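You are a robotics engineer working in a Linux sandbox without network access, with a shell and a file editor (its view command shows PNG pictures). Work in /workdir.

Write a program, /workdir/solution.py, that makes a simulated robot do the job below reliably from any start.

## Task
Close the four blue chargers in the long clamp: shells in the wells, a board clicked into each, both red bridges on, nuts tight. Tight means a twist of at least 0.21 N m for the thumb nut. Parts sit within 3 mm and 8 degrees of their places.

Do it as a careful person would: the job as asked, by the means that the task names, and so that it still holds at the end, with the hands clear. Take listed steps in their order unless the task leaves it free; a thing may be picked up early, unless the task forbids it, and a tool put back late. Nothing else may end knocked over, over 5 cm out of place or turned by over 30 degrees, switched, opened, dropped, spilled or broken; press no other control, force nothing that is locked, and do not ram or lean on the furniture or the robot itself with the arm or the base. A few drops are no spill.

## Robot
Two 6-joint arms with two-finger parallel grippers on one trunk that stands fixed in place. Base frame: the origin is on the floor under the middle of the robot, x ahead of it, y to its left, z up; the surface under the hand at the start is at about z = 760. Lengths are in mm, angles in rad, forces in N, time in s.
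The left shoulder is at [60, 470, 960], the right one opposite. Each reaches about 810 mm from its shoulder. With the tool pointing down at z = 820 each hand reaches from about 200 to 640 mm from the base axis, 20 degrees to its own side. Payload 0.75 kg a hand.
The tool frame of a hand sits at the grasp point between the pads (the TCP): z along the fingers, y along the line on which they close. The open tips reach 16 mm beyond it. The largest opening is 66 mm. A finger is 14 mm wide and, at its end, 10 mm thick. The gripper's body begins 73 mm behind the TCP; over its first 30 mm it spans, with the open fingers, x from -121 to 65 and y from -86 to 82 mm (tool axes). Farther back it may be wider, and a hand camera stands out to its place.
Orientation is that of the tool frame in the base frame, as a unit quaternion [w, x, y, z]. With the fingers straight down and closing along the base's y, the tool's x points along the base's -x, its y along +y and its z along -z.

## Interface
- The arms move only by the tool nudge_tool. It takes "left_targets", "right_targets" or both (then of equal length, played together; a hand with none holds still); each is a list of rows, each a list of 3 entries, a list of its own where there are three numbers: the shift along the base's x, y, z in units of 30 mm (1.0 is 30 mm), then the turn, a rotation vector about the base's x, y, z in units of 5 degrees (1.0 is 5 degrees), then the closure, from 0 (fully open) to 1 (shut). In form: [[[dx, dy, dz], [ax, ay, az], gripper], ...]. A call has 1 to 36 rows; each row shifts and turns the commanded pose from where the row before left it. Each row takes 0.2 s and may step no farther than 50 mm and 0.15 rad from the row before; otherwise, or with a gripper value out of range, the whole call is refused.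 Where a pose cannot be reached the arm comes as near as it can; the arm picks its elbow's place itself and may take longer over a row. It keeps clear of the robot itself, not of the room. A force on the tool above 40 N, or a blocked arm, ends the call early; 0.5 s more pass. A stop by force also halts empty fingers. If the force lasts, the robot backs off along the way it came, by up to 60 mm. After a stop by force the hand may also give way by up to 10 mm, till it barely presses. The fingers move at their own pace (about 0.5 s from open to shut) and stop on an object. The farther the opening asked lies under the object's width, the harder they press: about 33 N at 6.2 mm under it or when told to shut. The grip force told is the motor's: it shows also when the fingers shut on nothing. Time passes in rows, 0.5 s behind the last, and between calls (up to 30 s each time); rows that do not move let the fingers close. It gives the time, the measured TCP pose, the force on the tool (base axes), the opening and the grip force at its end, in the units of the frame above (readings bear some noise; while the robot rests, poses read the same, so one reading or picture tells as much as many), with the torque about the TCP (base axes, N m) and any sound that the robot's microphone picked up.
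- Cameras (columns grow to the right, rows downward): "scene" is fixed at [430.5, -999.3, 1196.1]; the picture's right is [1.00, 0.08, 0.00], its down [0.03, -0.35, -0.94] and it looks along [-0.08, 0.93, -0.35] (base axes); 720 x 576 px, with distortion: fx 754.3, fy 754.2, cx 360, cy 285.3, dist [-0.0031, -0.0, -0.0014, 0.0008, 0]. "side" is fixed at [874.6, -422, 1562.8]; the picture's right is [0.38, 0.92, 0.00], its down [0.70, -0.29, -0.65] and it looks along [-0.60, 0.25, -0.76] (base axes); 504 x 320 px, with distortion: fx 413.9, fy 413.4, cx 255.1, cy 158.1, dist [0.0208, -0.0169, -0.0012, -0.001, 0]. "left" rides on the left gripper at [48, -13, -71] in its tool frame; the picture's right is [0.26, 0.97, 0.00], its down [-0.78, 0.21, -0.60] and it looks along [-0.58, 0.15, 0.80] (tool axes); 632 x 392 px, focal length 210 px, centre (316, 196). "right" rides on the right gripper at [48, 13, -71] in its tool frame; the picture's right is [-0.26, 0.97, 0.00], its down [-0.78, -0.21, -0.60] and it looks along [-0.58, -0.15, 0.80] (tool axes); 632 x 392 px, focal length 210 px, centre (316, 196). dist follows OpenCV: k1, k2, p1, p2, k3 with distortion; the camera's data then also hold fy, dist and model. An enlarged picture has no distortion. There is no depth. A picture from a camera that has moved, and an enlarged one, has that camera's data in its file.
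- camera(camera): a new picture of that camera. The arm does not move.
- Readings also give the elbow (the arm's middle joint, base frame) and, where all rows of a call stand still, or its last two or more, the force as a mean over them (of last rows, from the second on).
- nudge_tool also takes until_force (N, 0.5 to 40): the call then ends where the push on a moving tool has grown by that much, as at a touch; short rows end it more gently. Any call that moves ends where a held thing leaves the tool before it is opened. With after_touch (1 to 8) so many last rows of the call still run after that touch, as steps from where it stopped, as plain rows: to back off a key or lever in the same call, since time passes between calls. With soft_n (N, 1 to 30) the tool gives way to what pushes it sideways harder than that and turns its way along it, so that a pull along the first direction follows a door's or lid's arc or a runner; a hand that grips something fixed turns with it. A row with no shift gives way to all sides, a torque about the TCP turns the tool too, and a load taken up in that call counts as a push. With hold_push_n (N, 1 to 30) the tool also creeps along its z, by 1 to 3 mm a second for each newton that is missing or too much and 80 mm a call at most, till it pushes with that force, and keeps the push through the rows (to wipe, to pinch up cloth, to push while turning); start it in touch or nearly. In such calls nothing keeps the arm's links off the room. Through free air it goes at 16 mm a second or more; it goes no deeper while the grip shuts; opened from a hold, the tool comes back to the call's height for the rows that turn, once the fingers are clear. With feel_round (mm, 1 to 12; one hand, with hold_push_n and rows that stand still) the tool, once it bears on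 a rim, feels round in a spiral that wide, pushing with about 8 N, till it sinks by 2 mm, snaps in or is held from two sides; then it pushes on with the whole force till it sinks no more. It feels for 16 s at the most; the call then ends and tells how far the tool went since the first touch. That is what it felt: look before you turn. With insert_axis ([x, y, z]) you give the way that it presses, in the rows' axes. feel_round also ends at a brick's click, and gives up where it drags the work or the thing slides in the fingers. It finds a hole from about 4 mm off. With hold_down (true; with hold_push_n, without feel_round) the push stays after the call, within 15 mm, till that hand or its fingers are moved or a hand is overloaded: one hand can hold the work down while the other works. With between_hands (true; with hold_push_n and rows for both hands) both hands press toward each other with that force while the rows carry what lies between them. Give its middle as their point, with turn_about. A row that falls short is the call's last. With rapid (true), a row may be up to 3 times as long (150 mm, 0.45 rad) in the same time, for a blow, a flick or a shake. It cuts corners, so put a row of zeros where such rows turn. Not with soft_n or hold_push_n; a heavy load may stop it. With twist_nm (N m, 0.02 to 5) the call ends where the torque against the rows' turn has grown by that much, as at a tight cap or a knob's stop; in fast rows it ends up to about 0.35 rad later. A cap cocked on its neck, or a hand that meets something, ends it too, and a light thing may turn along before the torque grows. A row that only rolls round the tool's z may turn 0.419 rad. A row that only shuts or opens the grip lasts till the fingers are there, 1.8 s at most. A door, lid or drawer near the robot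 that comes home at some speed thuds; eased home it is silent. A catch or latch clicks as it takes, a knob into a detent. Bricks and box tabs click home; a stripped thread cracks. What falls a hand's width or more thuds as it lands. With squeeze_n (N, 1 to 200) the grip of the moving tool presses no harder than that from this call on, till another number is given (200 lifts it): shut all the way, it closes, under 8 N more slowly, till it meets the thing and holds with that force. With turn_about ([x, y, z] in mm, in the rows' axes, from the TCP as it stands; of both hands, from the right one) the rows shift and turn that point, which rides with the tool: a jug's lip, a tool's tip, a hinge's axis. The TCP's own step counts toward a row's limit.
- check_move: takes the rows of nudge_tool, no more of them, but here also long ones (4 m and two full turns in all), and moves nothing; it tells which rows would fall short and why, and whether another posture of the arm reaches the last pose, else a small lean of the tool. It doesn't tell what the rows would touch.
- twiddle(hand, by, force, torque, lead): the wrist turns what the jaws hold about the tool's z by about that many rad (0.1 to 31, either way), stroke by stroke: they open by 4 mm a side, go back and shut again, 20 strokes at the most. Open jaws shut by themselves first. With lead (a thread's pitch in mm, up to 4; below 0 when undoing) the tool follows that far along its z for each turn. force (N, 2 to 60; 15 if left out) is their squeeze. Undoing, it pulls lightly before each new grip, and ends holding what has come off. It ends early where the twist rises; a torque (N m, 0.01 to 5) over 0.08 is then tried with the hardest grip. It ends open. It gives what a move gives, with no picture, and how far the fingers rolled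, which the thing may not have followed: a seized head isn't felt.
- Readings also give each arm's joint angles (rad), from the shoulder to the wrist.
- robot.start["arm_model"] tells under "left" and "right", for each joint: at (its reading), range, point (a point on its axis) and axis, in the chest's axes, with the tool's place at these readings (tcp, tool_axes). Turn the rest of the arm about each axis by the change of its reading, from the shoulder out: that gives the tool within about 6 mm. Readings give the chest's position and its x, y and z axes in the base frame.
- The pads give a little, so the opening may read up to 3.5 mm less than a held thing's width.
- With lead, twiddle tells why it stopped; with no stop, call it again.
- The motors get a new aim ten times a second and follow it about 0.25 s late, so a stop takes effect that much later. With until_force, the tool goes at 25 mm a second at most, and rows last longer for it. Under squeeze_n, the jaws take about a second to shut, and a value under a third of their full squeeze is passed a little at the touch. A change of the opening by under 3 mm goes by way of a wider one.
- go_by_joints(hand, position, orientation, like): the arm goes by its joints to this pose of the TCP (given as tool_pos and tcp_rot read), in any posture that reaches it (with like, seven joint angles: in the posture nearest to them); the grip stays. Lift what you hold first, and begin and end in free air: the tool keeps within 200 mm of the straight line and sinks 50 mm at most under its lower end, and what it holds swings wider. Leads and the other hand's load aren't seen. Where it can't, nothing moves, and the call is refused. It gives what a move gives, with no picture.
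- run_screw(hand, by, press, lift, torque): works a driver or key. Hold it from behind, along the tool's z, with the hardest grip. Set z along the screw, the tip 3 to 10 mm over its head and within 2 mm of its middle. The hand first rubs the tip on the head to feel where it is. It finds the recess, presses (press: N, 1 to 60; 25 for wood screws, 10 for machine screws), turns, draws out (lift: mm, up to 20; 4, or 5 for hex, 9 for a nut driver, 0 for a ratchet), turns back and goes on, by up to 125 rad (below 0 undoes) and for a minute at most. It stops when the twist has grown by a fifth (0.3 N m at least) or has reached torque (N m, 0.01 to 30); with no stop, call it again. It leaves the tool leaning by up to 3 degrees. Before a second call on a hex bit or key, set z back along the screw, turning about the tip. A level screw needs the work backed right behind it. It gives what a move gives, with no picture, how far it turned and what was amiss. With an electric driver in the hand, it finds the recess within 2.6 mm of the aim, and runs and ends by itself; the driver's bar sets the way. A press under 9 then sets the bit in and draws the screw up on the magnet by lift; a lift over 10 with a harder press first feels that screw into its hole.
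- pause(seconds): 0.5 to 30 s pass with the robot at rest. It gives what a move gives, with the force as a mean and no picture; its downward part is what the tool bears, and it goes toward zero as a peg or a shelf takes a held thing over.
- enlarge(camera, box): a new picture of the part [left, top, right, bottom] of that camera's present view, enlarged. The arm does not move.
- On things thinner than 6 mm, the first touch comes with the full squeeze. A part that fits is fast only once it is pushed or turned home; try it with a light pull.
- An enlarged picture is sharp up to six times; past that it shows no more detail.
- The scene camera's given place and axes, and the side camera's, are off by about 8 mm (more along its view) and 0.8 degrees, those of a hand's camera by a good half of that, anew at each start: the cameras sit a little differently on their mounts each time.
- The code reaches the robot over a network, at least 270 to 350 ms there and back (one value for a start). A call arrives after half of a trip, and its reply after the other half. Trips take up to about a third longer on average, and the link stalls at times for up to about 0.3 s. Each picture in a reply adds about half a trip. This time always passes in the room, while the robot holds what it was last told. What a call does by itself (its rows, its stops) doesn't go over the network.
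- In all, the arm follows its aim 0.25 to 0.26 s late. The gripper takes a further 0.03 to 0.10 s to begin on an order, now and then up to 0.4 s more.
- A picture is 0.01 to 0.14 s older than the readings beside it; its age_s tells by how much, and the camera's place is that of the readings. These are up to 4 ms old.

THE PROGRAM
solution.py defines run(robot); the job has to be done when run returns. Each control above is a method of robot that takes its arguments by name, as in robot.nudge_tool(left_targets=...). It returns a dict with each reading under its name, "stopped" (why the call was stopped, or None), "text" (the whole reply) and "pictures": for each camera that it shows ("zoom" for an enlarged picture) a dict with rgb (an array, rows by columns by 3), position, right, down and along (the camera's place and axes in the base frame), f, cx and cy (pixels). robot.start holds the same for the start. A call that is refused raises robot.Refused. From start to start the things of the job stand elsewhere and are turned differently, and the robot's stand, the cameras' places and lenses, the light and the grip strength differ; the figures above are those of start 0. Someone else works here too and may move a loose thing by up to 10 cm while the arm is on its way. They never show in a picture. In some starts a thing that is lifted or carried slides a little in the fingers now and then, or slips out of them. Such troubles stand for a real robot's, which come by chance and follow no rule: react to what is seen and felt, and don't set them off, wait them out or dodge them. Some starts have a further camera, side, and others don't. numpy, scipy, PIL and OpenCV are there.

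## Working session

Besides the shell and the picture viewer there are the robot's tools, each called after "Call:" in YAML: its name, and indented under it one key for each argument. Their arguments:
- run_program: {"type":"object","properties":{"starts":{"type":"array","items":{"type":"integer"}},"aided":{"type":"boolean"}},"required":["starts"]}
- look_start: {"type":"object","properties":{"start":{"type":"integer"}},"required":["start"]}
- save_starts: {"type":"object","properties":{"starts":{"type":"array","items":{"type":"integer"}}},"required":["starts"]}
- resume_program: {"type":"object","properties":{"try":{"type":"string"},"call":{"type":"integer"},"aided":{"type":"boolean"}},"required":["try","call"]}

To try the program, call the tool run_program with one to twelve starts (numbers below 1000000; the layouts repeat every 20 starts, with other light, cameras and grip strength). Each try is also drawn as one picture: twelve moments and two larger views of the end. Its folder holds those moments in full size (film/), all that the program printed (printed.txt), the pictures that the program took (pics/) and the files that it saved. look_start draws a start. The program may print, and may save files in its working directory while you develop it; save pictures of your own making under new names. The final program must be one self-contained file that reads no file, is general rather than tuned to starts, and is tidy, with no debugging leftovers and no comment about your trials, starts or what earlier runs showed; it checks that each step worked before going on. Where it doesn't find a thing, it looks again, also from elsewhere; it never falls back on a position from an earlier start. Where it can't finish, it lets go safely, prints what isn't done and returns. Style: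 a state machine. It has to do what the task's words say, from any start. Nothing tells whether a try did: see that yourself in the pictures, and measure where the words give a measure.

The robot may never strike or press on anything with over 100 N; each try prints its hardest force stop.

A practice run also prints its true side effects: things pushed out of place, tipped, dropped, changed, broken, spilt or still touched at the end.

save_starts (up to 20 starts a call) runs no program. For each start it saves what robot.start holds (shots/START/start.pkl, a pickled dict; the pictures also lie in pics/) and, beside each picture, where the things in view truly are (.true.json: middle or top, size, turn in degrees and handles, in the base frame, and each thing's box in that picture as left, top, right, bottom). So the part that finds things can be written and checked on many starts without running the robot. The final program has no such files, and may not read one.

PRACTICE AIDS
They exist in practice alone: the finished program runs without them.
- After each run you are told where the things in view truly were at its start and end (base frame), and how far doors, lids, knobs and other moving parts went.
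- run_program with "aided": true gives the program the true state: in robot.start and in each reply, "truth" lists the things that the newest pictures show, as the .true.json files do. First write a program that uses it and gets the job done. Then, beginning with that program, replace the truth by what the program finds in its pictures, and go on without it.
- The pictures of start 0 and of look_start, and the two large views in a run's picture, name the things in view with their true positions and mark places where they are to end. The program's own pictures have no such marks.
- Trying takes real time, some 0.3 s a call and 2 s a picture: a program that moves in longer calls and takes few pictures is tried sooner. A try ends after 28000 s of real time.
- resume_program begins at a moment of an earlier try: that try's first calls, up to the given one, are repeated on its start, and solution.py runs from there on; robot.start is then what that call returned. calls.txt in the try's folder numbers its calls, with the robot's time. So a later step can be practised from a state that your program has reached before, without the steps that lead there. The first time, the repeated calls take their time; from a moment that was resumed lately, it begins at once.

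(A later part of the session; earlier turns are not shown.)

```bash
cd /workdir && ls && wc -l src/*.py dev/*.py && cat src/10_geometry.py src/20_arm.py
```

```text
__pycache__
dev
old
pics
runs
shots
solution.py
src
start0
tmp
    84 src/10_geometry.py
   202 src/20_arm.py
   191 src/30_pictures.py
   109 src/40_shapes.py
   120 src/50_hand.py
    40 src/60_survey.py
   142 src/70_bench.py
    82 src/80_plans.py
   243 src/90_job.py
    27 dev/b1.py
    23 dev/b2.py
    26 dev/b3.py
    50 dev/b4.py
    95 dev/ba.py
    92 dev/common.py
    20 dev/e1.py
    14 dev/e10.py
    15 dev/e10b.py
    12 dev/e11.py
     9 dev/e12.py
    25 dev/e13.py
    21 dev/e2.py
    31 dev/e3.py
    14 dev/e4.py
    20 dev/e5.py
    25 dev/e6.py
    16 dev/e7.py
    17 dev/e7b.py
    15 dev/e8.py
    22 dev/e9.py
    33 dev/fine.py
    47 dev/harness.py
    17 dev/kin.py
    53 dev/lib.py
    15 dev/map.py
    16 dev/mont.py
     1 dev/opt.py
     9 dev/replay.py
    10 dev/t1.py
    22 dev/t10.py
    12 dev/t11.py
    30 dev/t2.py
    36 dev/t3.py
    35 dev/t4.py
    15 dev/t5.py
     6 dev/t6.py
     9 dev/t7.py
     8 dev/t8.py
    23 dev/t9.py
    60 dev/tools.py
    65 dev/trace.py
    62 dev/xlib.py
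  2386 total
from collections import namedtuple
from dataclasses import dataclass
from itertools import combinations, product

import cv2
import numpy as np
from scipy.spatial.transform import Rotation

# ------------------------------------------------------------------ geometry
# Lengths are in mm and turns in degrees; a pose is a 4 x 4 matrix.

norm = np.linalg.norm


def turn(x=0.0, y=0.0, z=0.0):
    """The pose that turns by a rotation vector."""
    pose = np.eye(4)
    pose[:3, :3] = cv2.Rodrigues(np.radians([x, y, z]))[0]
    return pose


def shift(x=0.0, y=0.0, z=0.0):
    pose = np.eye(4)
    pose[:3, 3] = x, y, z
    return pose


def frame(place, axes):
    pose = shift(*place)
    left, _, right = np.linalg.svd(axes)
    pose[:3, :3] = left @ right
    return pose


def invert(pose):
    return np.linalg.inv(pose)


def carry(pose, points):
    return np.asarray(points, float) @ pose[:3, :3].T + pose[:3, 3]


def rotation_of(pose):
    return Rotation.from_matrix(pose[:3, :3]).as_rotvec(degrees=True)


def as_vector(pose):
    return np.r_[pose[:3, 3], rotation_of(pose)]


def as_pose(vector):
    return shift(*vector[:3]) @ turn(*vector[3:])


def gap(start, goal):
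    """Shift and turn, in base axes, that lead from one pose to another."""
    return np.r_[goal[:3, 3] - start[:3, 3], rotation_of(goal @ invert(start))]


def advance(pose, step):
    return frame(pose[:3, 3] + step[:3], (turn(*step[3:]) @ pose)[:3, :3])


def heading(pose):
    return np.degrees(np.arctan2(pose[1, 0] - pose[0, 1], pose[0, 0] + pose[1, 1]))


def lean_of(pose):
    return np.degrees(np.arccos(np.clip(pose[2, 2], -1, 1)))


def wrap(angle, period=360.0):
    return (angle + period / 2) % period - period / 2


def lattice(*axes):
    return np.stack(np.meshgrid(*axes, indexing="ij"), -1).reshape(-1, len(axes))


def span(half, step):
    count = int(half / step)
    return np.arange(-count, count + 1) * step


# ------------------------------------------------------------------ the arms

DOWN = turn(y=180)          # fingers down, closing along y
FULL_OPENING = 66.0
TIP_X, TIP_Z = 3.3, 16.0    # middle of the fingertips in the tool frame
FREE_FORCE = 2.0            # the upward force that friction feigns in a free descent
STILL = [0.0, 0.0, 0.0]


class Trouble(Exception):
    """A step did not work; the message says what was seen or felt."""


class Arm:
    """Kinematics of one arm, and moves that close the loop on its readings."""

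    def __init__(self, link, name):
        self.link, self.name = link, name
        self.side = 1 if name == "right" else -1
        model = link.robot.start["arm_model"][name]
        shoulder, elbow, wrist = (np.array(model["point"][i]) for i in (1, 3, 5))
        self.shoulder = shoulder + link.robot.start["chest position"]
        self.upper, self.fore = norm(elbow - shoulder), norm(wrist - elbow)
        self.hand = norm(model["tcp"] - wrist)
        self.crook = np.arctan2(60, 300)
        self.limits = np.delete(model["range"], 2, axis=0)
        self.offsets = np.zeros(6)      # true joint angles less their readings
        self.closure = 0.0
        self.lead = np.zeros(6)         # how far each joint's command is ahead of the joint

    def read(self, what):
        return self.link.latest[f"{self.name}_{what}"]

    @property
    def told(self):
        w, x, y, z = self.read("tcp_rot")
        return frame(self.read("tool_pos"), Rotation.from_quat([x, y, z, w]).as_matrix())

    @property
    def joints(self):
        return self.joints_at(self.told) + self.offsets

    @property
    def pose(self):
        return self.pose_at(self.joints)

    @property
    def opening(self):
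        return self.read("width")

    @property
    def force(self):
        return np.array(self.link.latest.get(f"{self.name}_mean force", self.read("contact_force")))

    def wrist(self, pose):
        return pose[:3, 3] - pose[:3, 2] * self.hand

    def stretch(self, pose):
        """What is left of the arm's length at this pose."""
        return self.upper + self.fore - norm(self.wrist(pose) - self.shoulder)

    def pose_at(self, joints):
        q = np.degrees(joints * [self.side, 1, 1, self.side, 1, self.side])
        crook = np.degrees(self.crook)
        return (shift(*self.shoulder) @ turn(z=q[0]) @ turn(y=q[1] + crook) @ shift(z=self.upper)
                @ turn(y=q[2] - crook) @ shift(z=self.fore) @ turn(z=q[3]) @ turn(y=q[4])
                @ turn(z=q[5]) @ shift(z=self.hand))

    def joints_at(self, pose):
        out = self.wrist(pose) - self.shoulder
        cosine = (out @ out - self.upper ** 2 - self.fore ** 2) / (2 * self.upper * self.fore)
        bend = np.arccos(np.clip(cosine, -1, 1))
        rise = (np.arctan2(norm(out[:2]), out[2])
                - np.arctan2(self.fore * np.sin(bend), self.upper + self.fore * np.cos(bend)))
        yaw = np.arctan2(out[1], out[0])
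        hand = (turn(z=np.degrees(yaw)) @ turn(y=np.degrees(rise + bend))).T @ pose
        return np.array([self.side * yaw, rise - self.crook, bend + self.crook,
                         self.side * np.arctan2(hand[1, 2], hand[0, 2]), np.arccos(hand[2, 2]),
                         self.side * np.arctan2(hand[2, 1], -hand[2, 0])])

    def reaches(self, pose, spare=8.0):
        if self.stretch(pose) < spare:
            return False
        joints = self.joints_at(pose)
        return bool(np.all(joints > self.limits[:, 0] + 0.1) and np.all(joints < self.limits[:, 1] - 0.1))

    def dead_band(self, pose):
        """How far, in rad, each joint's command must lead before the joint moves; the shoulder's grows with its load."""
        out = norm((self.wrist(pose) - self.shoulder)[:2])
        return np.array([3.0, 3 + 0.026 * out, 7.0, 2.5, 3.0, 3.5]) / 1000

    def play(self, path, rest=0, **options):
        """Runs through a path of joint angles; the command of a joint that turns back first crosses its dead band."""
        last, rows = self.joints, []
        commanded = self.pose_at(last - self.offsets + self.lead)
        for joints in path:
            way = np.clip((joints - last) / 0.002, -1, 1)
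            self.lead = self.lead + abs(way) * (np.sign(way) * self.dead_band(self.pose_at(joints)) - self.lead)
            aim = self.pose_at(joints - self.offsets + self.lead)
            step, commanded, last = gap(commanded, aim), aim, joints
            parts = int(max(norm(step[:3]) / 48, norm(step[3:]) / 8.2)) + 1
            rows += [[(step[:3] / parts / 30).tolist(), (step[3:] / parts / 5).tolist(), self.closure]] * parts
        rows += [[STILL, STILL, self.closure]] * rest
        for first in range(0, len(rows), 36):
            reply = self.link.call("nudge_tool", **{f"{self.name}_targets": rows[first:first + 36]}, **options)
            if reply["stopped"]:
                self.lead = np.zeros(6)
                raise Trouble(f"the {self.name} arm was stopped: {reply['stopped']}")

    def steer(self, miss, point):
        """One small step of a point that rides with the tool. The stiff elbow is never turned back for a correction."""
        joints, here = self.joints, self.pose @ point
        slopes = np.transpose([gap(here, self.pose_at(joints + 0.001 * unit) @ point) for unit in np.eye(6)])
        upright = np.linalg.solve(slopes, [0, 0, miss[2], 0, 0, 0])
        change = np.zeros(6)
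        change[2] = np.clip(np.linalg.solve(slopes, miss)[2], *sorted([0, 1.6 * upright[2]]))
        rising = miss[2] != 0
        weights = np.array([3, 3, 2 * rising, 0.5, 0.5, 1.5])
        free = np.array([True, rising, False, True, True, True])
        change[free] = np.linalg.lstsq(slopes[:, free] * weights[:, None], (miss - slopes @ change) * weights)[0]
        self.play([joints + change / 1000 * part for part in (1 / 3, 2 / 3, 1)])

    def lower(self, goal, point, mouth, aim=0.8, push=6.0, until=lambda: False):
        """Lets a point down to the goal, lined up to within aim at the height of the mouth. Tells whether it met something."""
        free_forces, pauses = [FREE_FORCE], 0
        for _ in range(70):
            miss = gap(self.pose @ point, goal)
            height, aside = -miss[2], norm(miss[:2])
            if height < 0.8:
                return False
            step, gain = min(height, max(3.0, (height - mouth) / 3)), 0.45
            if height < mouth - 3:
                gain *= max(0.0, 1 - 1 / max(aside, 1))
            elif aside > aim + 0.3 * max(height - step - mouth, 0) and pauses < 8:
                step, gain, pauses = 0.0, 0.7, pauses + 1
            self.steer(np.r_[miss[:2] * gain, -step, miss[3:] * 0.45], point)
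            if until() or self.force[2] > np.median(free_forces) + push:
                return True
            if step and height + gap(self.pose @ point, goal)[2] > step / 2:
                free_forces.append(self.force[2])
        raise Trouble(f"the {self.name} hand did not get down")

    def rise(self, height, step=8.0):
        """Goes straight up in corrected steps."""
        goal = shift(z=height) @ self.pose
        for _ in range(20):
            miss = gap(self.pose, goal)
            if miss[2] < 3:
                return
            self.steer(np.r_[miss[:2] * 0.6, min(miss[2], step), miss[3:] * 0.45], np.eye(4))
        raise Trouble(f"the {self.name} hand did not get up")

    def drawn_in(self, pose):
        """The pose, moved level toward the shoulder if it is out of reach."""
        out = self.wrist(pose) - self.shoulder
        level = np.sqrt((self.upper + self.fore - 6) ** 2 - out[2] ** 2)
        return shift(*out[:2] * min(level / norm(out[:2]) - 1, 0)) @ pose

    def attitude(self, pose):
        """Wrist place, lean and spin of a pose, with the spin counted as the last joint can follow."""
        upright = pose @ DOWN
        axis = np.cross([0, 0, 1], upright[:3, 2])
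        lean = axis / max(norm(axis), 1e-9) * lean_of(upright)
        out = self.wrist(pose) - self.shoulder
        bearing = np.degrees(np.arctan2(out[1], out[0]))
        return np.r_[self.wrist(pose), lean, bearing + wrap(heading(turn(*-lean) @ upright) - bearing)]

    def sweep(self, *goals, pace=35.0):
        """A long move through free air, by way of the given poses."""
        path, last = [], self.attitude(self.pose)
        for goal in goals:
            change = self.attitude(goal) - last
            count = int(1.3 * max(norm(change[:3]) / pace, norm(change[3:]) / 7.5)) + 1
            for t in np.arange(1, count + 1) / count:
                at = last + change * (t + t * t * (3 - 2 * t)) / 2
                pose = shift(*at[:3]) @ turn(*at[3:6]) @ turn(z=at[6]) @ DOWN @ shift(z=self.hand)
                path.append(self.joints_at(pose))
            last = last + change
        self.play(path, rest=1)

    def set_opening(self, opening, **options):
        self.closure = float(np.clip(1 - opening / FULL_OPENING, 0, 1))
        self.play([], rest=3, **options)


class Link:
    """The robot's calls, its newest readings and what it has heard."""

    def __init__(self, robot):
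        self.robot, self.latest, self.heard = robot, robot.start, ""

    def call(self, control, **arguments):
        try:
            reply = getattr(self.robot, control)(**arguments)
        except self.robot.Refused as refusal:
            raise Trouble(f"{control} was refused: {refusal}") from refusal
        if "right_tool_pos" in reply:
            self.latest = reply
        self.heard += str(reply.get("heard", ""))
        return reply
```

```bash
cd /workdir && cat src/30_pictures.py src/40_shapes.py
```

```text
# ------------------------------------------------------------------ pictures and outlines
# An outline is an array with one row for each sample of an edge: its point, its tangent, and
# the mix of colours that rises toward the inside (on the tangent's left, seen from the camera).

RED, GREEN, BLUE = np.eye(3)
ANY_CHANGE = np.zeros(3)


def outline(points, tangents, colour):
    return np.c_[points, tangents, np.tile(colour, (len(points), 1))]


def line(start, end, count, colour):
    start, way = np.array(start, float), np.subtract(end, start)
    along = (np.arange(count)[:, None] + 1.0) / (count + 1)
    return outline(start + way * along, np.tile(way / norm(way), (count, 1)), colour)


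def rectangle(half, z, spacing, colour):
    corners = [np.array([sx * half[0], sy * half[1], z]) for sx, sy in ((-1, -1), (1, -1), (1, 1), (-1, 1))]
    return np.vstack([line(a, b, max(int(norm(b - a) / spacing), 2), colour)
                      for a, b in zip(corners, corners[1:] + corners[:1])])


def stadium(half, z, spacing, colour):
    """An oblong along y with round ends; with equal halves, a circle."""
    radius, straight = half[0], half[1] - half[0]
    count = int(np.pi * radius / spacing) + 1
    angle = (np.arange(count) + 0.5) / count * np.pi
    cos, sin = np.cos(angle), np.sin(angle)
    end = outline(np.c_[radius * cos, straight + radius * sin, z + 0 * cos], np.c_[-sin, cos, 0 * cos], colour)
    if straight > 0:
        side = line((radius, -straight, z), (radius, straight, z), int(2 * straight / spacing), colour)
        end = np.vstack([side, end])
    return np.vstack([end, placed(turn(z=180), end)])


def placed(pose, edges):
    return np.c_[carry(pose, edges[:, :3]), edges[:, 3:6] @ pose[:3, :3].T, edges[:, 6:]]


Block = namedtuple("Block", "pose half")


def block(pose, half, low, high):
    return Block(pose @ shift(z=(low + high) / 2), np.array([*half, (high - low) / 2]))


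def corners(body):
    return carry(body.pose, lattice(*[(-half, half) for half in body.half]))


def clearance(points, blocks):
    """The least distance from the points to the blocks; negative inside one."""
    least = np.inf
    for pose, half in blocks:
        beyond = abs(carry(invert(pose), points)) - half
        least = min(least, (norm(np.maximum(beyond, 0), axis=1) + np.minimum(beyond.max(1), 0)).min())
    return least


def in_sight(points, eye, blocks):
    """Which points no block hides from the eye."""
    clear = np.ones(len(points), bool)
    for pose, half in blocks:
        back = invert(pose)
        start, way = carry(back, points), carry(back, eye) - carry(back, points) + 1e-9
        crossings = np.stack([(-half - start) / way, (half - start) / way])
        enter, leave = crossings.min(0).max(1), crossings.max(0).min(1)
        clear &= (enter > leave) | (leave < 0) | (enter > 1)
    return clear


def sample(image, pixels):
    pixels = np.asarray(pixels, np.float32)
    flat = pixels.reshape(len(pixels), -1, 2)
    values = cv2.remap(image, flat, None, cv2.INTER_LINEAR, borderMode=cv2.BORDER_REPLICATE)
    return values.reshape(pixels.shape[:-1] + image.shape[2:])


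Fit = namedtuple("Fit", "pose support count information")


class Shot:
    """One picture, with the pose of its camera and the part of it that the fingers leave free."""

    def __init__(self, picture):
        axes = np.transpose([picture["right"], picture["down"], picture["along"]])
        self.pose = frame(picture["position"], axes)
        self.focal, self.centre = picture["f"], np.array([picture["cx"], picture["cy"]]) - 0.5
        self.rgb = picture["rgb"].astype(np.float32)
        self.free = np.zeros(self.rgb.shape[:2], np.float32)
        self.free[3:-3, 3:-3] = 1

    @property
    def eye(self):
        return self.pose[:3, 3]

    def project(self, points):
        ahead = carry(invert(self.pose), points)
        depth = ahead[..., 2:]
        return np.where(depth > 5, ahead[..., :2] / np.maximum(depth, 5) * self.focal + self.centre, -1e4)

    def sees(self, points):
        return sample(self.free, self.project(points)) > 0.9

    def cover(self, points, margin=3):
        """Marks the convex body with these corner points as hiding what lies behind it."""
        hull = cv2.convexHull(self.project(points).round().astype(np.int32))
        cv2.fillConvexPoly(self.free, hull, 0)
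        cv2.polylines(self.free, [hull], True, 0, int(2 * margin * self.focal / 210) + 1)

    def traces(self, edges):
        """Pixels of the samples, and the unit steps across them toward the inside."""
        pixels = self.project(edges[:, :3])
        along = self.project(edges[:, :3] + 0.05 * edges[:, 3:6]) - pixels
        along /= norm(along, axis=1, keepdims=True) + 1e-12
        return pixels, along @ [[0, -1], [1, 0]]

    def rise(self, edges, pixels, across, width):
        """How steeply each edge's colour rises at these pixels, given as (edge, candidate, 2)."""
        step = across[:, None] * width
        change = sample(self.rgb, pixels + step) - sample(self.rgb, pixels - step)
        colours = edges[:, None, 6:]
        return np.where(colours.any(2), (change * colours).sum(2), norm(change, axis=2) / 2)

    def measure(self, edges, reach):
        """Where the picture's edges lie within reach of the samples, and how far each is trusted."""
        pixels, across = self.traces(edges)
        offsets = span(reach + 1, 0.5)
        probes = pixels[:, None] + offsets[:, None] * across[:, None]
        sideways = (across @ [[0, 1], [-1, 0]])[:, None]
        rise = sum(self.rise(edges, probes + k * sideways, across, 0.75) for k in (-1, 0, 1)) / 3
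        before, here, after = rise[:, :-2], rise[:, 1:-1], rise[:, 2:]
        merit = np.where((here >= before) & (here > after), here * np.exp(-0.5 * (offsets[1:-1] / reach) ** 2), -1)
        best = np.arange(len(edges)), merit.argmax(1)
        bend = np.minimum(before[best] - 2 * here[best] + after[best], -1e-6)
        offset = offsets[1:-1][best[1]] + 0.25 * np.clip((before[best] - after[best]) / bend, -1, 1)
        trust = np.where(merit[best] > 3, np.minimum(here[best] / 15, 1), 0)
        return pixels + offset[:, None] * across, across, trust

    def visible(self, model, pose, blocks):
        edges = placed(pose, model)
        return edges[self.sees(edges[:, :3]) & in_sight(edges[:, :3], self.eye, blocks)]

    def search(self, model, pose, moves, blocks=(), width=1.5):
        """Of the poses move @ pose, the one whose outline lies best on the picture's edges."""
        edges = self.visible(model, pose, blocks)
        if len(edges) < 8:
            return pose
        edges = edges[::len(edges) // 100 + 1]
        pixels = self.project((edges[:, :3] @ moves[:, :3, :3].reshape(-1, 3).T).reshape(len(edges), -1, 3)
                              + moves[:, :3, 3])
        rise = self.rise(edges, pixels, self.traces(edges)[1], width) * sample(self.free, pixels)
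        return moves[np.clip(rise, -10, 30).sum(0).argmax()] @ pose

    def fit(self, model, pose, pivot, spread, blocks=(), reaches=(4, 3, 2), expected=None):
        """Fits a pose to the edges, as a shift and turn of the expected one in the pivot's frame."""
        expected = pose if expected is None else expected
        prior = np.linalg.inv(spread if np.ndim(spread) == 2 else np.diag(np.square(spread, dtype=float)))
        support, edges, information = 0.0, [], np.zeros((6, 6))
        for reach in reaches:
            edges = self.visible(model, pose, blocks)
            if len(edges) < 6:
                return Fit(pose, 0.0, 0, prior)
            found, across, trust = self.measure(edges, reach)
            points = carry(invert(pose), edges[:, :3])
            for _ in range(4):
                ahead = carry(invert(self.pose) @ pose, points)
                miss = ((self.project(carry(pose, points)) - found) * across).sum(1)
                slope = np.c_[across, -(across * ahead[:, :2]).sum(1) / ahead[:, 2]] * self.focal / ahead[:, 2:]
                slope = slope @ (invert(self.pose) @ pivot)[:3, :3]
                slope = np.c_[slope, np.radians(np.cross(carry(invert(pivot) @ pose, points), slope))]
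                weight = trust / (1 + (miss / (0.25 * reach)) ** 2)
                information = slope.T @ (slope * weight[:, None])
                strayed = as_vector(invert(pivot) @ pose @ invert(expected) @ pivot)
                step = np.linalg.solve(information + prior, slope.T @ (weight * miss) + prior @ strayed)
                pose = pivot @ as_pose(-step) @ invert(pivot) @ pose
            support = float(np.mean(trust * (abs(miss) < 1.0)))
        return Fit(pose, support, len(edges), information + prior)


def moves_about(pivot, *axes):
    """All combinations of these shifts along x, y, z and turns about them, in the pivot's frame."""
    steps = lattice(*axes)
    moves = np.tile(np.eye(4), (len(steps), 1, 1))
    moves[:, :3, 3] = steps[:, :3]
    moves[:, :3, :3] = Rotation.from_rotvec(steps[:, 3:], degrees=True).as_matrix()
    return pivot @ moves @ invert(pivot)


# ------------------------------------------------------------------ shapes
# Each thing has its origin in the middle of its top face and its length along y.

TABLE = 760.0


def finger_outline(opening):
    """The fingers' edges as a hand's own camera sees them, in the tool frame."""
    tip, heel, front = np.array([4.9, 0.08, 14.79]), np.array([-1.36, 0.08, 14.79]), np.array([8.0, 2.19, 15.76])
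    edges = np.vstack([line(front, front + [6.18, 12.99, -30], 20, GREEN), line(heel, tip, 4, GREEN),
                       line(heel + [-16.38, 4.59, -45], heel, 20, GREEN)])
    edges[:, 1] += opening / 2
    return np.vstack([edges, edges * [1, -1, 1, -1, 1, -1, 1, 1, 1]])


def finger_corners(opening):
    finger = np.array([[8, 0, 16], [8, 2.2, 16], [-1.4, 0, 15], [-1.4, 2.2, 15], [14, 15, -14], [24, 5, -42],
                       [24, 36, -42], [-34, 7, -75], [-34, 45, -75]]) + [0, opening / 2, 0]
    return finger, finger * [1, -1, 1]


def hand_surface(opening):
    """Points on the fingers and on the undersides of their rail, the camera and the motor."""
    fingers = [np.linspace(a, b, 8) for finger in finger_corners(opening) for a, b in combinations(finger, 2)]
    return np.vstack([*fingers, lattice(span(32, 8), span(88, 8), [-73]), lattice(span(16, 8) + 50, span(32, 8), [-68]),
                      lattice(span(36, 9) - 86, span(45, 9), [-92])])


def paleness(rgb):
    red, green, _ = np.moveaxis(rgb, -1, 0)
    return np.clip(np.minimum((red / green - 0.78) / 0.1, (1.6 - red / green) / 0.1), -1, 1)


def blueness(rgb):
    _, green, blue = np.moveaxis(rgb, -1, 0)
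    return np.clip((blue / green - 1.25) / 0.15, -1, 1)


def redness(rgb):
    red, green, blue = np.moveaxis(rgb, -1, 0)
    return np.clip((red / np.maximum(green, blue) - 1.35) / 0.25, -1, 1)


def brassiness(rgb):
    red, _, blue = np.moveaxis(rgb, -1, 0)
    return np.minimum(paleness(rgb), (red / blue - 1.05) / 0.1)


def tray_colours(rgb):
    return np.maximum(paleness(rgb), blueness(rgb))


@dataclass(eq=False)
class Kind:
    name: str
    half: tuple             # half its width and length
    height: float
    outline: np.ndarray     # the edges of its top face
    colour: object          # gives 1 for its colour and -1 for others
    patch: float = 0.0      # how far along y from the middle that colour shows
    bite: float = 0.0       # how far the fingertips go under its top
    spins: tuple = (0,)     # turns about z that leave it the same
    hole: np.ndarray = None

    def body(self, pose):
        return block(pose, self.half, -self.height, -0.5)


WELLS, POSTS, POCKETS = (29.0, -29.0, -101.0, 101.0), (65.0, -65.0), (-90.0, -30.0, 30.0, 90.0)
POST_HALF, STUD_TOP, TAB_HALF, TAB_HEIGHT = (4.5, 4.5), 50.5, (13.0, 160.0), 7.0

CLAMP = Kind("clamp", (30.1, 135.0), 35.5, np.vstack(
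    [rectangle((30.1, 135.0), 0, 5, RED)] + [placed(shift(y=y), stadium((12.45, 21.05), 0, 3.5, -RED)) for y in WELLS]),
    paleness)
TRAY = Kind("tray", (52.7, 125.2), 29.0, rectangle((52.7, 125.2), 0, 5, RED), tray_colours)
SHELL = Kind("shell", (10.0, 18.7), 57.0, stadium((8.3, 17.4), 0, 2, -BLUE), blueness, patch=15, bite=16)
BOARD = Kind("board", (7.95, 18.2), 40.0, stadium((7.95, 18.2), 0, 2, BLUE), paleness, patch=12, bite=9)
SQUARE_HOLE, ROUND_HOLE = rectangle((5.55, 5.55), 0, 2.5, -RED), stadium((4.05, 4.05), 0, 1.5, -RED)
BRIDGE = Kind("bridge", (11.0, 53.9), 15.0, np.vstack([rectangle((11.0, 53.9), 0, 3, (RED - GREEN) / 2), SQUARE_HOLE]),
              redness, patch=45, bite=10, spins=(0, 180), hole=SQUARE_HOLE)
NUT = Kind("nut", (14.0, 14.0), 16.0, np.vstack([stadium((13.4, 13.4), 0, 2.5, ANY_CHANGE), ROUND_HOLE]),
           brassiness, patch=9, bite=10, spins=tuple(range(0, 360, 15)), hole=ROUND_HOLE)


@dataclass(eq=False)
class Part:
    """A part, at a pose in the frame of what carries it: a fixture, a hand or (None) the table."""
    kind: Kind
    carrier: object
    local: np.ndarray


@dataclass(eq=False)
class Seat(Part):
    """A place for a part, which it enters at a depth above its end; it may stop short by the leeway."""
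    depth: float
    leeway: float = 3.5


RIM, CAP_TOP = 26.0, 28.5     # heights of a seated shell and of its clicked board over the clamp
JOB = ([Seat(SHELL, CLAMP, shift(0, y, RIM), 17) for y in WELLS]
       + [Seat(BOARD, CLAMP, shift(0, y, CAP_TOP), 38, leeway=17) for y in WELLS]
       + [Seat(BRIDGE, CLAMP, shift(0, y, CAP_TOP + BRIDGE.height), 22) for y in POSTS]
       + [Seat(NUT, CLAMP, shift(0, y, CAP_TOP + BRIDGE.height + NUT.height), 7, leeway=8) for y in POSTS])
TRAY_POCKETS = ([Seat(SHELL, TRAY, shift(27, y, 33), 15) for y in POCKETS]
                + [Seat(BOARD, TRAY, shift(-27, y, 21.8), 18) for y in POCKETS])
RESTS = TRAY_POCKETS + [JOB[3]] + [Seat(BRIDGE, TRAY, shift(0, y, BRIDGE.height), 0) for y in (-95, -60, 0, 60, 95)]
```

```bash
cd /workdir && cat src/50_hand.py src/60_survey.py src/70_bench.py
```

```text
# ------------------------------------------------------------------ a hand and its camera


class Hand(Arm):
    """An arm with the camera that rides on it."""

    def __init__(self, link, name):
        super().__init__(link, name)
        self.told_mount = invert(self.told) @ Shot(link.robot.start["pictures"][name]).pose
        self.mount = self.told_mount
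        self.load = None

    def picture(self):
        return self.link.call("camera", camera=self.name)["pictures"][self.name]

    def develop(self, picture):
        shot = Shot(picture)
        shot.hand, shot.joints = self, self.joints_at(shot.pose @ invert(self.told_mount))
        self.situate(shot)
        for body in finger_corners(self.opening):
            shot.cover(carry(shot.tool, body))
        return shot

    def situate(self, shot):
        shot.tool = self.pose_at(shot.joints + self.offsets)
        shot.pose = shot.tool @ self.mount

    def find_mount(self, pictures):
        """How the camera truly sits on the hand, from the fingers in these pictures."""
        shot = Shot(pictures[0])
        shot.rgb = np.mean([60 * np.log(p["rgb"] + np.float32(10)) for p in pictures], axis=0)
        shot.pose = self.told_mount
        model = finger_outline(self.opening)
        moves = moves_about(shot.pose, span(10, 1), span(10, 1), span(20, 2), [0], [0], [0])
        tool = shot.search(model, np.eye(4), moves)
        fit = shot.fit(model, tool, shot.pose, [3, 3, 6, 0.25, 0.25, 0.25], expected=np.eye(4))
        return fit._replace(pose=invert(fit.pose) @ self.told_mount)


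class Atlas:
    """A Kalman filter over both arms' joint offsets, their cameras' mounts and the two fixtures' places."""

    SLOTS = {"right": np.arange(12), "left": np.arange(12, 24), "clamp": np.arange(24, 27), "tray": np.arange(27, 30)}
    OFFSET_SPREAD = [1.0, 1.0, 1.0, 2.5, 2.5, 2.5]
    FIT_SPREAD = [0.3, 0.3, 0.4, 0.1, 0.15, 0.05]
    DRIFT = 0.1     # degrees of offset that a radian of joint travel may bring

    def __init__(self, hands):
        self.hands, self.known, self.seen_at = hands, set(), {}
        self.state = np.zeros(30)
        self.spread = np.diag(np.square((self.OFFSET_SPREAD + [3, 3, 6, 0.25, 0.25, 0.25]) * 2 + [100, 100, 30] * 2))

    def pose(self, fixture, state=None):
        x, y, yaw = (self.state if state is None else state)[self.SLOTS[fixture.name]]
        return shift(x, y, TABLE + fixture.height) @ turn(z=yaw)

    def reset(self, slots, values, covariance):
        self.state[slots] = values
        self.spread[slots], self.spread[:, slots] = 0, 0
        self.spread[np.ix_(slots, slots)] = covariance
        self.publish()

    def set_mount(self, hand, fit):
        self.reset(self.SLOTS[hand.name][6:], as_vector(invert(hand.told_mount) @ fit.pose), invert(fit.information))

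    def set_place(self, fixture, pose):
        self.reset(self.SLOTS[fixture.name], [*pose[:2, 3], heading(pose)], np.diag(np.square([60, 60, 20])))
        self.known.add(fixture)

    def loosen(self, fixture):
        """Allows for a loose fixture's having been nudged."""
        slots = self.SLOTS[fixture.name]
        self.spread[slots, slots] += np.square([1.5, 1.5, 0.7])

    def publish(self):
        for hand in self.hands:
            own = self.state[self.SLOTS[hand.name]]
            hand.offsets, hand.mount = np.radians(own[:6]), hand.told_mount @ as_pose(own[6:])

    def linearise(self, shot, fixture, pose, state):
        """How far from the given pose the fixture should appear in the shot, and the slopes of that."""
        hand, slots = shot.hand, self.SLOTS[shot.hand.name]

        def apparent(values):
            camera = hand.pose_at(shot.joints + np.radians(values[slots[:6]])) @ hand.told_mount
            camera = camera @ as_pose(values[slots[6:]])
            return as_vector(invert(pose) @ shot.pose @ invert(camera) @ self.pose(fixture, values))

        here, slopes = apparent(state), np.zeros((6, 30))
        for slot in (*slots, *self.SLOTS[fixture.name]):
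            slopes[:, slot] = (apparent(state + 0.01 * np.eye(30)[slot]) - here) / 0.01
        return here, slopes

    def doubt(self, shot, fixture):
        """The covariance of where the fixture will appear in the shot."""
        slots = self.SLOTS[shot.hand.name][:6]
        travel = abs(shot.joints - self.seen_at.get(shot.hand.name, shot.joints)).sum()
        self.spread[slots, slots] += self.DRIFT ** 2 * travel
        self.seen_at[shot.hand.name] = shot.joints
        slopes = self.linearise(shot, fixture, self.pose(fixture), self.state)[1]
        return slopes @ self.spread @ slopes.T + np.diag(np.square(self.FIT_SPREAD))

    def learn(self, shot, fixture, fit):
        """Takes in a fit of the fixture, unless it is too far from what was expected."""
        noise = 4 * invert(fit.information) + np.diag(np.square(self.FIT_SPREAD))
        state = self.state
        for _ in range(3):
            here, slopes = self.linearise(shot, fixture, fit.pose, state)
            surprise = slopes @ (state - self.state) - here
            weights = invert(slopes @ self.spread @ slopes.T + noise)
            gain = self.spread @ slopes.T @ weights
            state = self.state + gain @ surprise
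        if surprise @ weights @ surprise > 60:
            return False
        self.state, self.spread = state, self.spread - gain @ slopes @ self.spread
        self.publish()
        shot.hand.situate(shot)
        return True


# ------------------------------------------------------------------ finding things from afar

CELL = 2.0
PLAN_X, PLAN_Y = np.arange(170, 660, CELL), np.arange(-640, 480, CELL)


def plan_view(shot, height):
    """The picture laid on a level plane, and where that plane is seen steeply enough."""
    points = lattice(PLAN_X, PLAN_Y, [TABLE + height]).reshape(len(PLAN_X), len(PLAN_Y), 3)
    pixels = shot.project(points)
    steep = norm(points[..., :2] - shot.eye[:2], axis=2) < 1.5 * (shot.eye[2] - TABLE - height)
    return sample(shot.rgb, pixels) + 1, (sample(shot.free, pixels) > 0.9) & steep


def stencil(half, margin, yaw):
    """Masks of a turned rectangle and of the margin round it."""
    steps = span(norm(half) + margin, CELL)
    local = carry(turn(z=-yaw), lattice(steps, steps, [0]))[:, :2].reshape(len(steps), len(steps), 2)
    beyond = (abs(local) - half).max(2)
    inside, around = beyond < 0, (beyond > 2) & (beyond < margin)
    return (inside / inside.sum()).astype(np.float32), (around / around.sum()).astype(np.float32)


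def matches(shot, kind, yaws, count):
    """The poses on the table at which the shot best shows a patch of the kind's size and colour."""
    rgb, seen = plan_view(shot, kind.height)
    evidence = (np.clip(kind.colour(rgb), -1, 1) * seen).astype(np.float32)
    scores = []
    for yaw in yaws:
        inside, around = stencil(kind.half, 14, yaw)
        scores.append(cv2.filter2D(evidence, -1, inside - around, borderType=cv2.BORDER_CONSTANT) / 2)
    best, poses = np.max(scores, axis=0), []
    while len(poses) < count and best.max() > 0.35:
        i, j = np.unravel_index(best.argmax(), best.shape)
        yaw = yaws[np.argmax([score[i, j] for score in scores])]
        poses.append(shift(PLAN_X[i], PLAN_Y[j], TABLE + kind.height) @ turn(z=yaw))
        cv2.circle(best, (int(j), int(i)), int(max(kind.half[0], 25) / CELL), -1, -1)
    return poses


# ------------------------------------------------------------------ what lies where


def shows(shot, kind, fit, least_support):
    """Whether a fitted outline has the edges, the hole and the colour of its kind."""
    if fit.support < least_support or fit.count < 0.3 * len(kind.outline):
        return False
    if kind.hole is not None and shot.fit(kind.hole, fit.pose, fit.pose, [0.1] * 6, reaches=(2,)).support < 0.5:
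        return False
    patches = carry(fit.pose, [[0, kind.patch, 0], [0, -kind.patch, 0]])
    return bool(np.all(kind.colour(sample(shot.rgb, shot.project(patches)) + 1)[shot.sees(patches)] > -0.5))


class Bench:
    """What is known of the fixtures and the parts, kept up from the hands' pictures."""

    def __init__(self, hands):
        self.atlas = Atlas(hands)
        self.parts = [Part(pocket.kind, TRAY, pocket.local) for pocket in TRAY_POCKETS]
        self.fitted = []        # the parts that are in their final places

    def frame_of(self, carrier):
        if isinstance(carrier, Hand):
            return carrier.pose
        return self.atlas.pose(carrier) if carrier else np.eye(4)

    def pose(self, part):
        return self.frame_of(part.carrier) @ part.local

    def place(self, part, carrier, pose):
        part.carrier, part.local = carrier, invert(self.frame_of(carrier)) @ pose

    def located(self, part):
        return part.carrier not in (CLAMP, TRAY) or part.carrier in self.atlas.known

    def occupant(self, seat):
        return next((part for part in self.parts if part.kind is seat.kind and part.carrier is seat.carrier
                     and norm(part.local[:2, 3] - seat.local[:2, 3]) < 20), None)

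    def spares(self, kind):
        """The parts of a kind that are still to be used, wherever their place is known."""
        return [part for part in self.parts if part.kind is kind and part not in self.fitted and self.located(part)]

    def blocks(self, *left_out):
        blocks = [fixture.body(self.atlas.pose(fixture)) for fixture in self.atlas.known]
        if CLAMP in self.atlas.known:
            clamp = self.atlas.pose(CLAMP)
            blocks += [block(clamp @ shift(y=y), POST_HALF, 0, STUD_TOP) for y in POSTS]
            blocks.append(block(clamp, TAB_HALF, -CLAMP.height, TAB_HEIGHT - CLAMP.height))
        return blocks + [part.kind.body(self.pose(part)) for part in self.parts
                         if part not in left_out and self.located(part)]

    def outline(self, fixture):
        if fixture is CLAMP:
            return CLAMP.outline
        return np.vstack([TRAY.outline] + [placed(pocket.local, pocket.kind.outline[::2])
                                           for pocket in TRAY_POCKETS if self.occupant(pocket)])

    def observe(self, shot):
        """Learns from the fixtures in a shot; gives those that should have been seen and were not."""
        missed = []
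        for fixture in (CLAMP, TRAY):
            if fixture not in self.atlas.known:
                self.discover(shot, fixture)
            elif len(shot.visible(self.outline(fixture), self.atlas.pose(fixture), self.blocks())) >= 50:
                doubt = self.atlas.doubt(shot, fixture)
                found = self.follow(shot, fixture, doubt) if np.trace(doubt[:2, :2]) < 64 else self.discover(shot, fixture)
                missed += [] if found else [fixture]
        return missed

    def follow(self, shot, fixture, doubt):
        outline, expected, blocks = self.outline(fixture), self.atlas.pose(fixture), self.blocks()
        pose = shot.search(outline, expected, moves_about(expected, span(6, 1), span(6, 1), [0], [0], [0], [0]), blocks)
        fit = shot.fit(outline, pose, expected, 4 * doubt, blocks, reaches=(5, 3, 2), expected=expected)
        return fit.support > 0.5 and self.atlas.learn(shot, fixture, fit)

    def discover(self, shot, fixture):
        outline, fits = self.outline(fixture), []
        for pose in matches(shot, fixture, np.arange(-42, 43, 6), 2):
            moves = moves_about(pose, span(8, 2.6), span(24, 3), span(20, 10), [0], [0], span(3, 3))
            pose = shot.search(outline, pose, moves, width=2.5)
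            fits.append(shot.fit(outline, pose, pose, [20, 20, 15, 3, 3, 5], reaches=(10, 7, 5, 3, 2)))
        fits = [fit for fit in fits if fit.support > 0.8 and fit.count > 0.6 * len(fixture.outline)]
        if not fits:
            return False
        fit = max(fits, key=lambda fit: fit.support * fit.count)
        if fixture not in self.atlas.known:
            self.atlas.set_place(fixture, fit.pose)
        return self.atlas.learn(shot, fixture, fit)

    def measure(self, shot, kind, expected, reach, spread, part=None, least_support=0.6):
        """The pose of a part that is within reach of where it is expected, or None."""
        blocks = self.blocks(part)
        moves = moves_about(expected, span(reach, 1), span(reach, 1), [0], [0], [0], span(min(reach, 6), 3))
        pose = shot.search(kind.outline, expected, moves, blocks)
        fit = shot.fit(kind.outline, pose, expected, spread, blocks, expected=expected)
        return fit.pose if shows(shot, kind, fit, least_support) else None

    def confirm(self, shot, part, reach=8, spread=(5, 5, 0.7, 0.7, 0.7, 5)):
        """Corrects a resting part's pose from the shot; tells whether it is there."""
        pose = self.measure(shot, part.kind, self.pose(part), reach, spread, part)
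        if pose is not None:
            self.place(part, part.carrier, pose)
        return pose is not None

    def confirm_load(self, shot):
        """Corrects how the load lies between the pads, where it can slide and swivel; tells whether it is seen."""
        load = shot.hand.load
        expected = self.pose(load)
        pivot = expected @ shift(z=-load.kind.bite / 2)
        moves = moves_about(pivot, [0], span(8, 1), span(8, 1), span(20, 4), [0], [0])
        for pose in (expected, shot.search(load.kind.outline, expected, moves)):
            fit = shot.fit(load.kind.outline, pose, pivot, [0.4, 3, 2, 3, 0.4, 0.6], expected=pose)
            if shows(shot, load.kind, fit, 0.7):
                self.place(load, shot.hand, fit.pose)
                return True
        return False

    def recount(self, shot, kind):
        """Adds the parts of a kind that the shot shows in pockets that were thought empty."""
        for pocket in TRAY_POCKETS:
            if pocket.kind is kind and TRAY in self.atlas.known and not self.occupant(pocket):
                if self.measure(shot, kind, self.pose(pocket), 2, [1, 1, 0.5, 0.5, 0.5, 2], None, 0.7) is not None:
                    self.parts.append(Part(kind, TRAY, pocket.local))

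    def spot(self, shot, kind):
        """Adds the bridges or nuts that the shot shows on the table."""
        yaws, spread = (np.arange(-90, 90, 7.5), [8, 8, 1, 1, 1, 6]) if kind is BRIDGE else ([0], [6, 6, 1, 6, 6, 0.1])
        for pose in matches(shot, kind, yaws, 4):
            if clearance([pose[:3, 3]], self.blocks()) > 8.5:
                pose = self.measure(shot, kind, pose, 8, spread, None, 0.75)
                if pose is not None and clearance([pose[:3, 3]], self.blocks()) > 8.5:
                    self.parts.append(Part(kind, None, pose))

    def free_spots(self, shot):
        """Places on the mat, each with how far round it the shot shows the mat to be bare."""
        rgb, seen = plan_view(shot, 0)
        bare = seen & (rgb[..., 1] > 1.2 * rgb[..., 0]) & (rgb[..., 1] > rgb[..., 2]) & (PLAN_X > 190)[:, None]
        room = cv2.distanceTransform(bare.astype(np.uint8), cv2.DIST_L2, 5) * CELL
        return [(PLAN_X[i], PLAN_Y[j], room[i, j]) for i, j in np.argwhere(room > 40) if i % 10 == j % 10 == 0]
```

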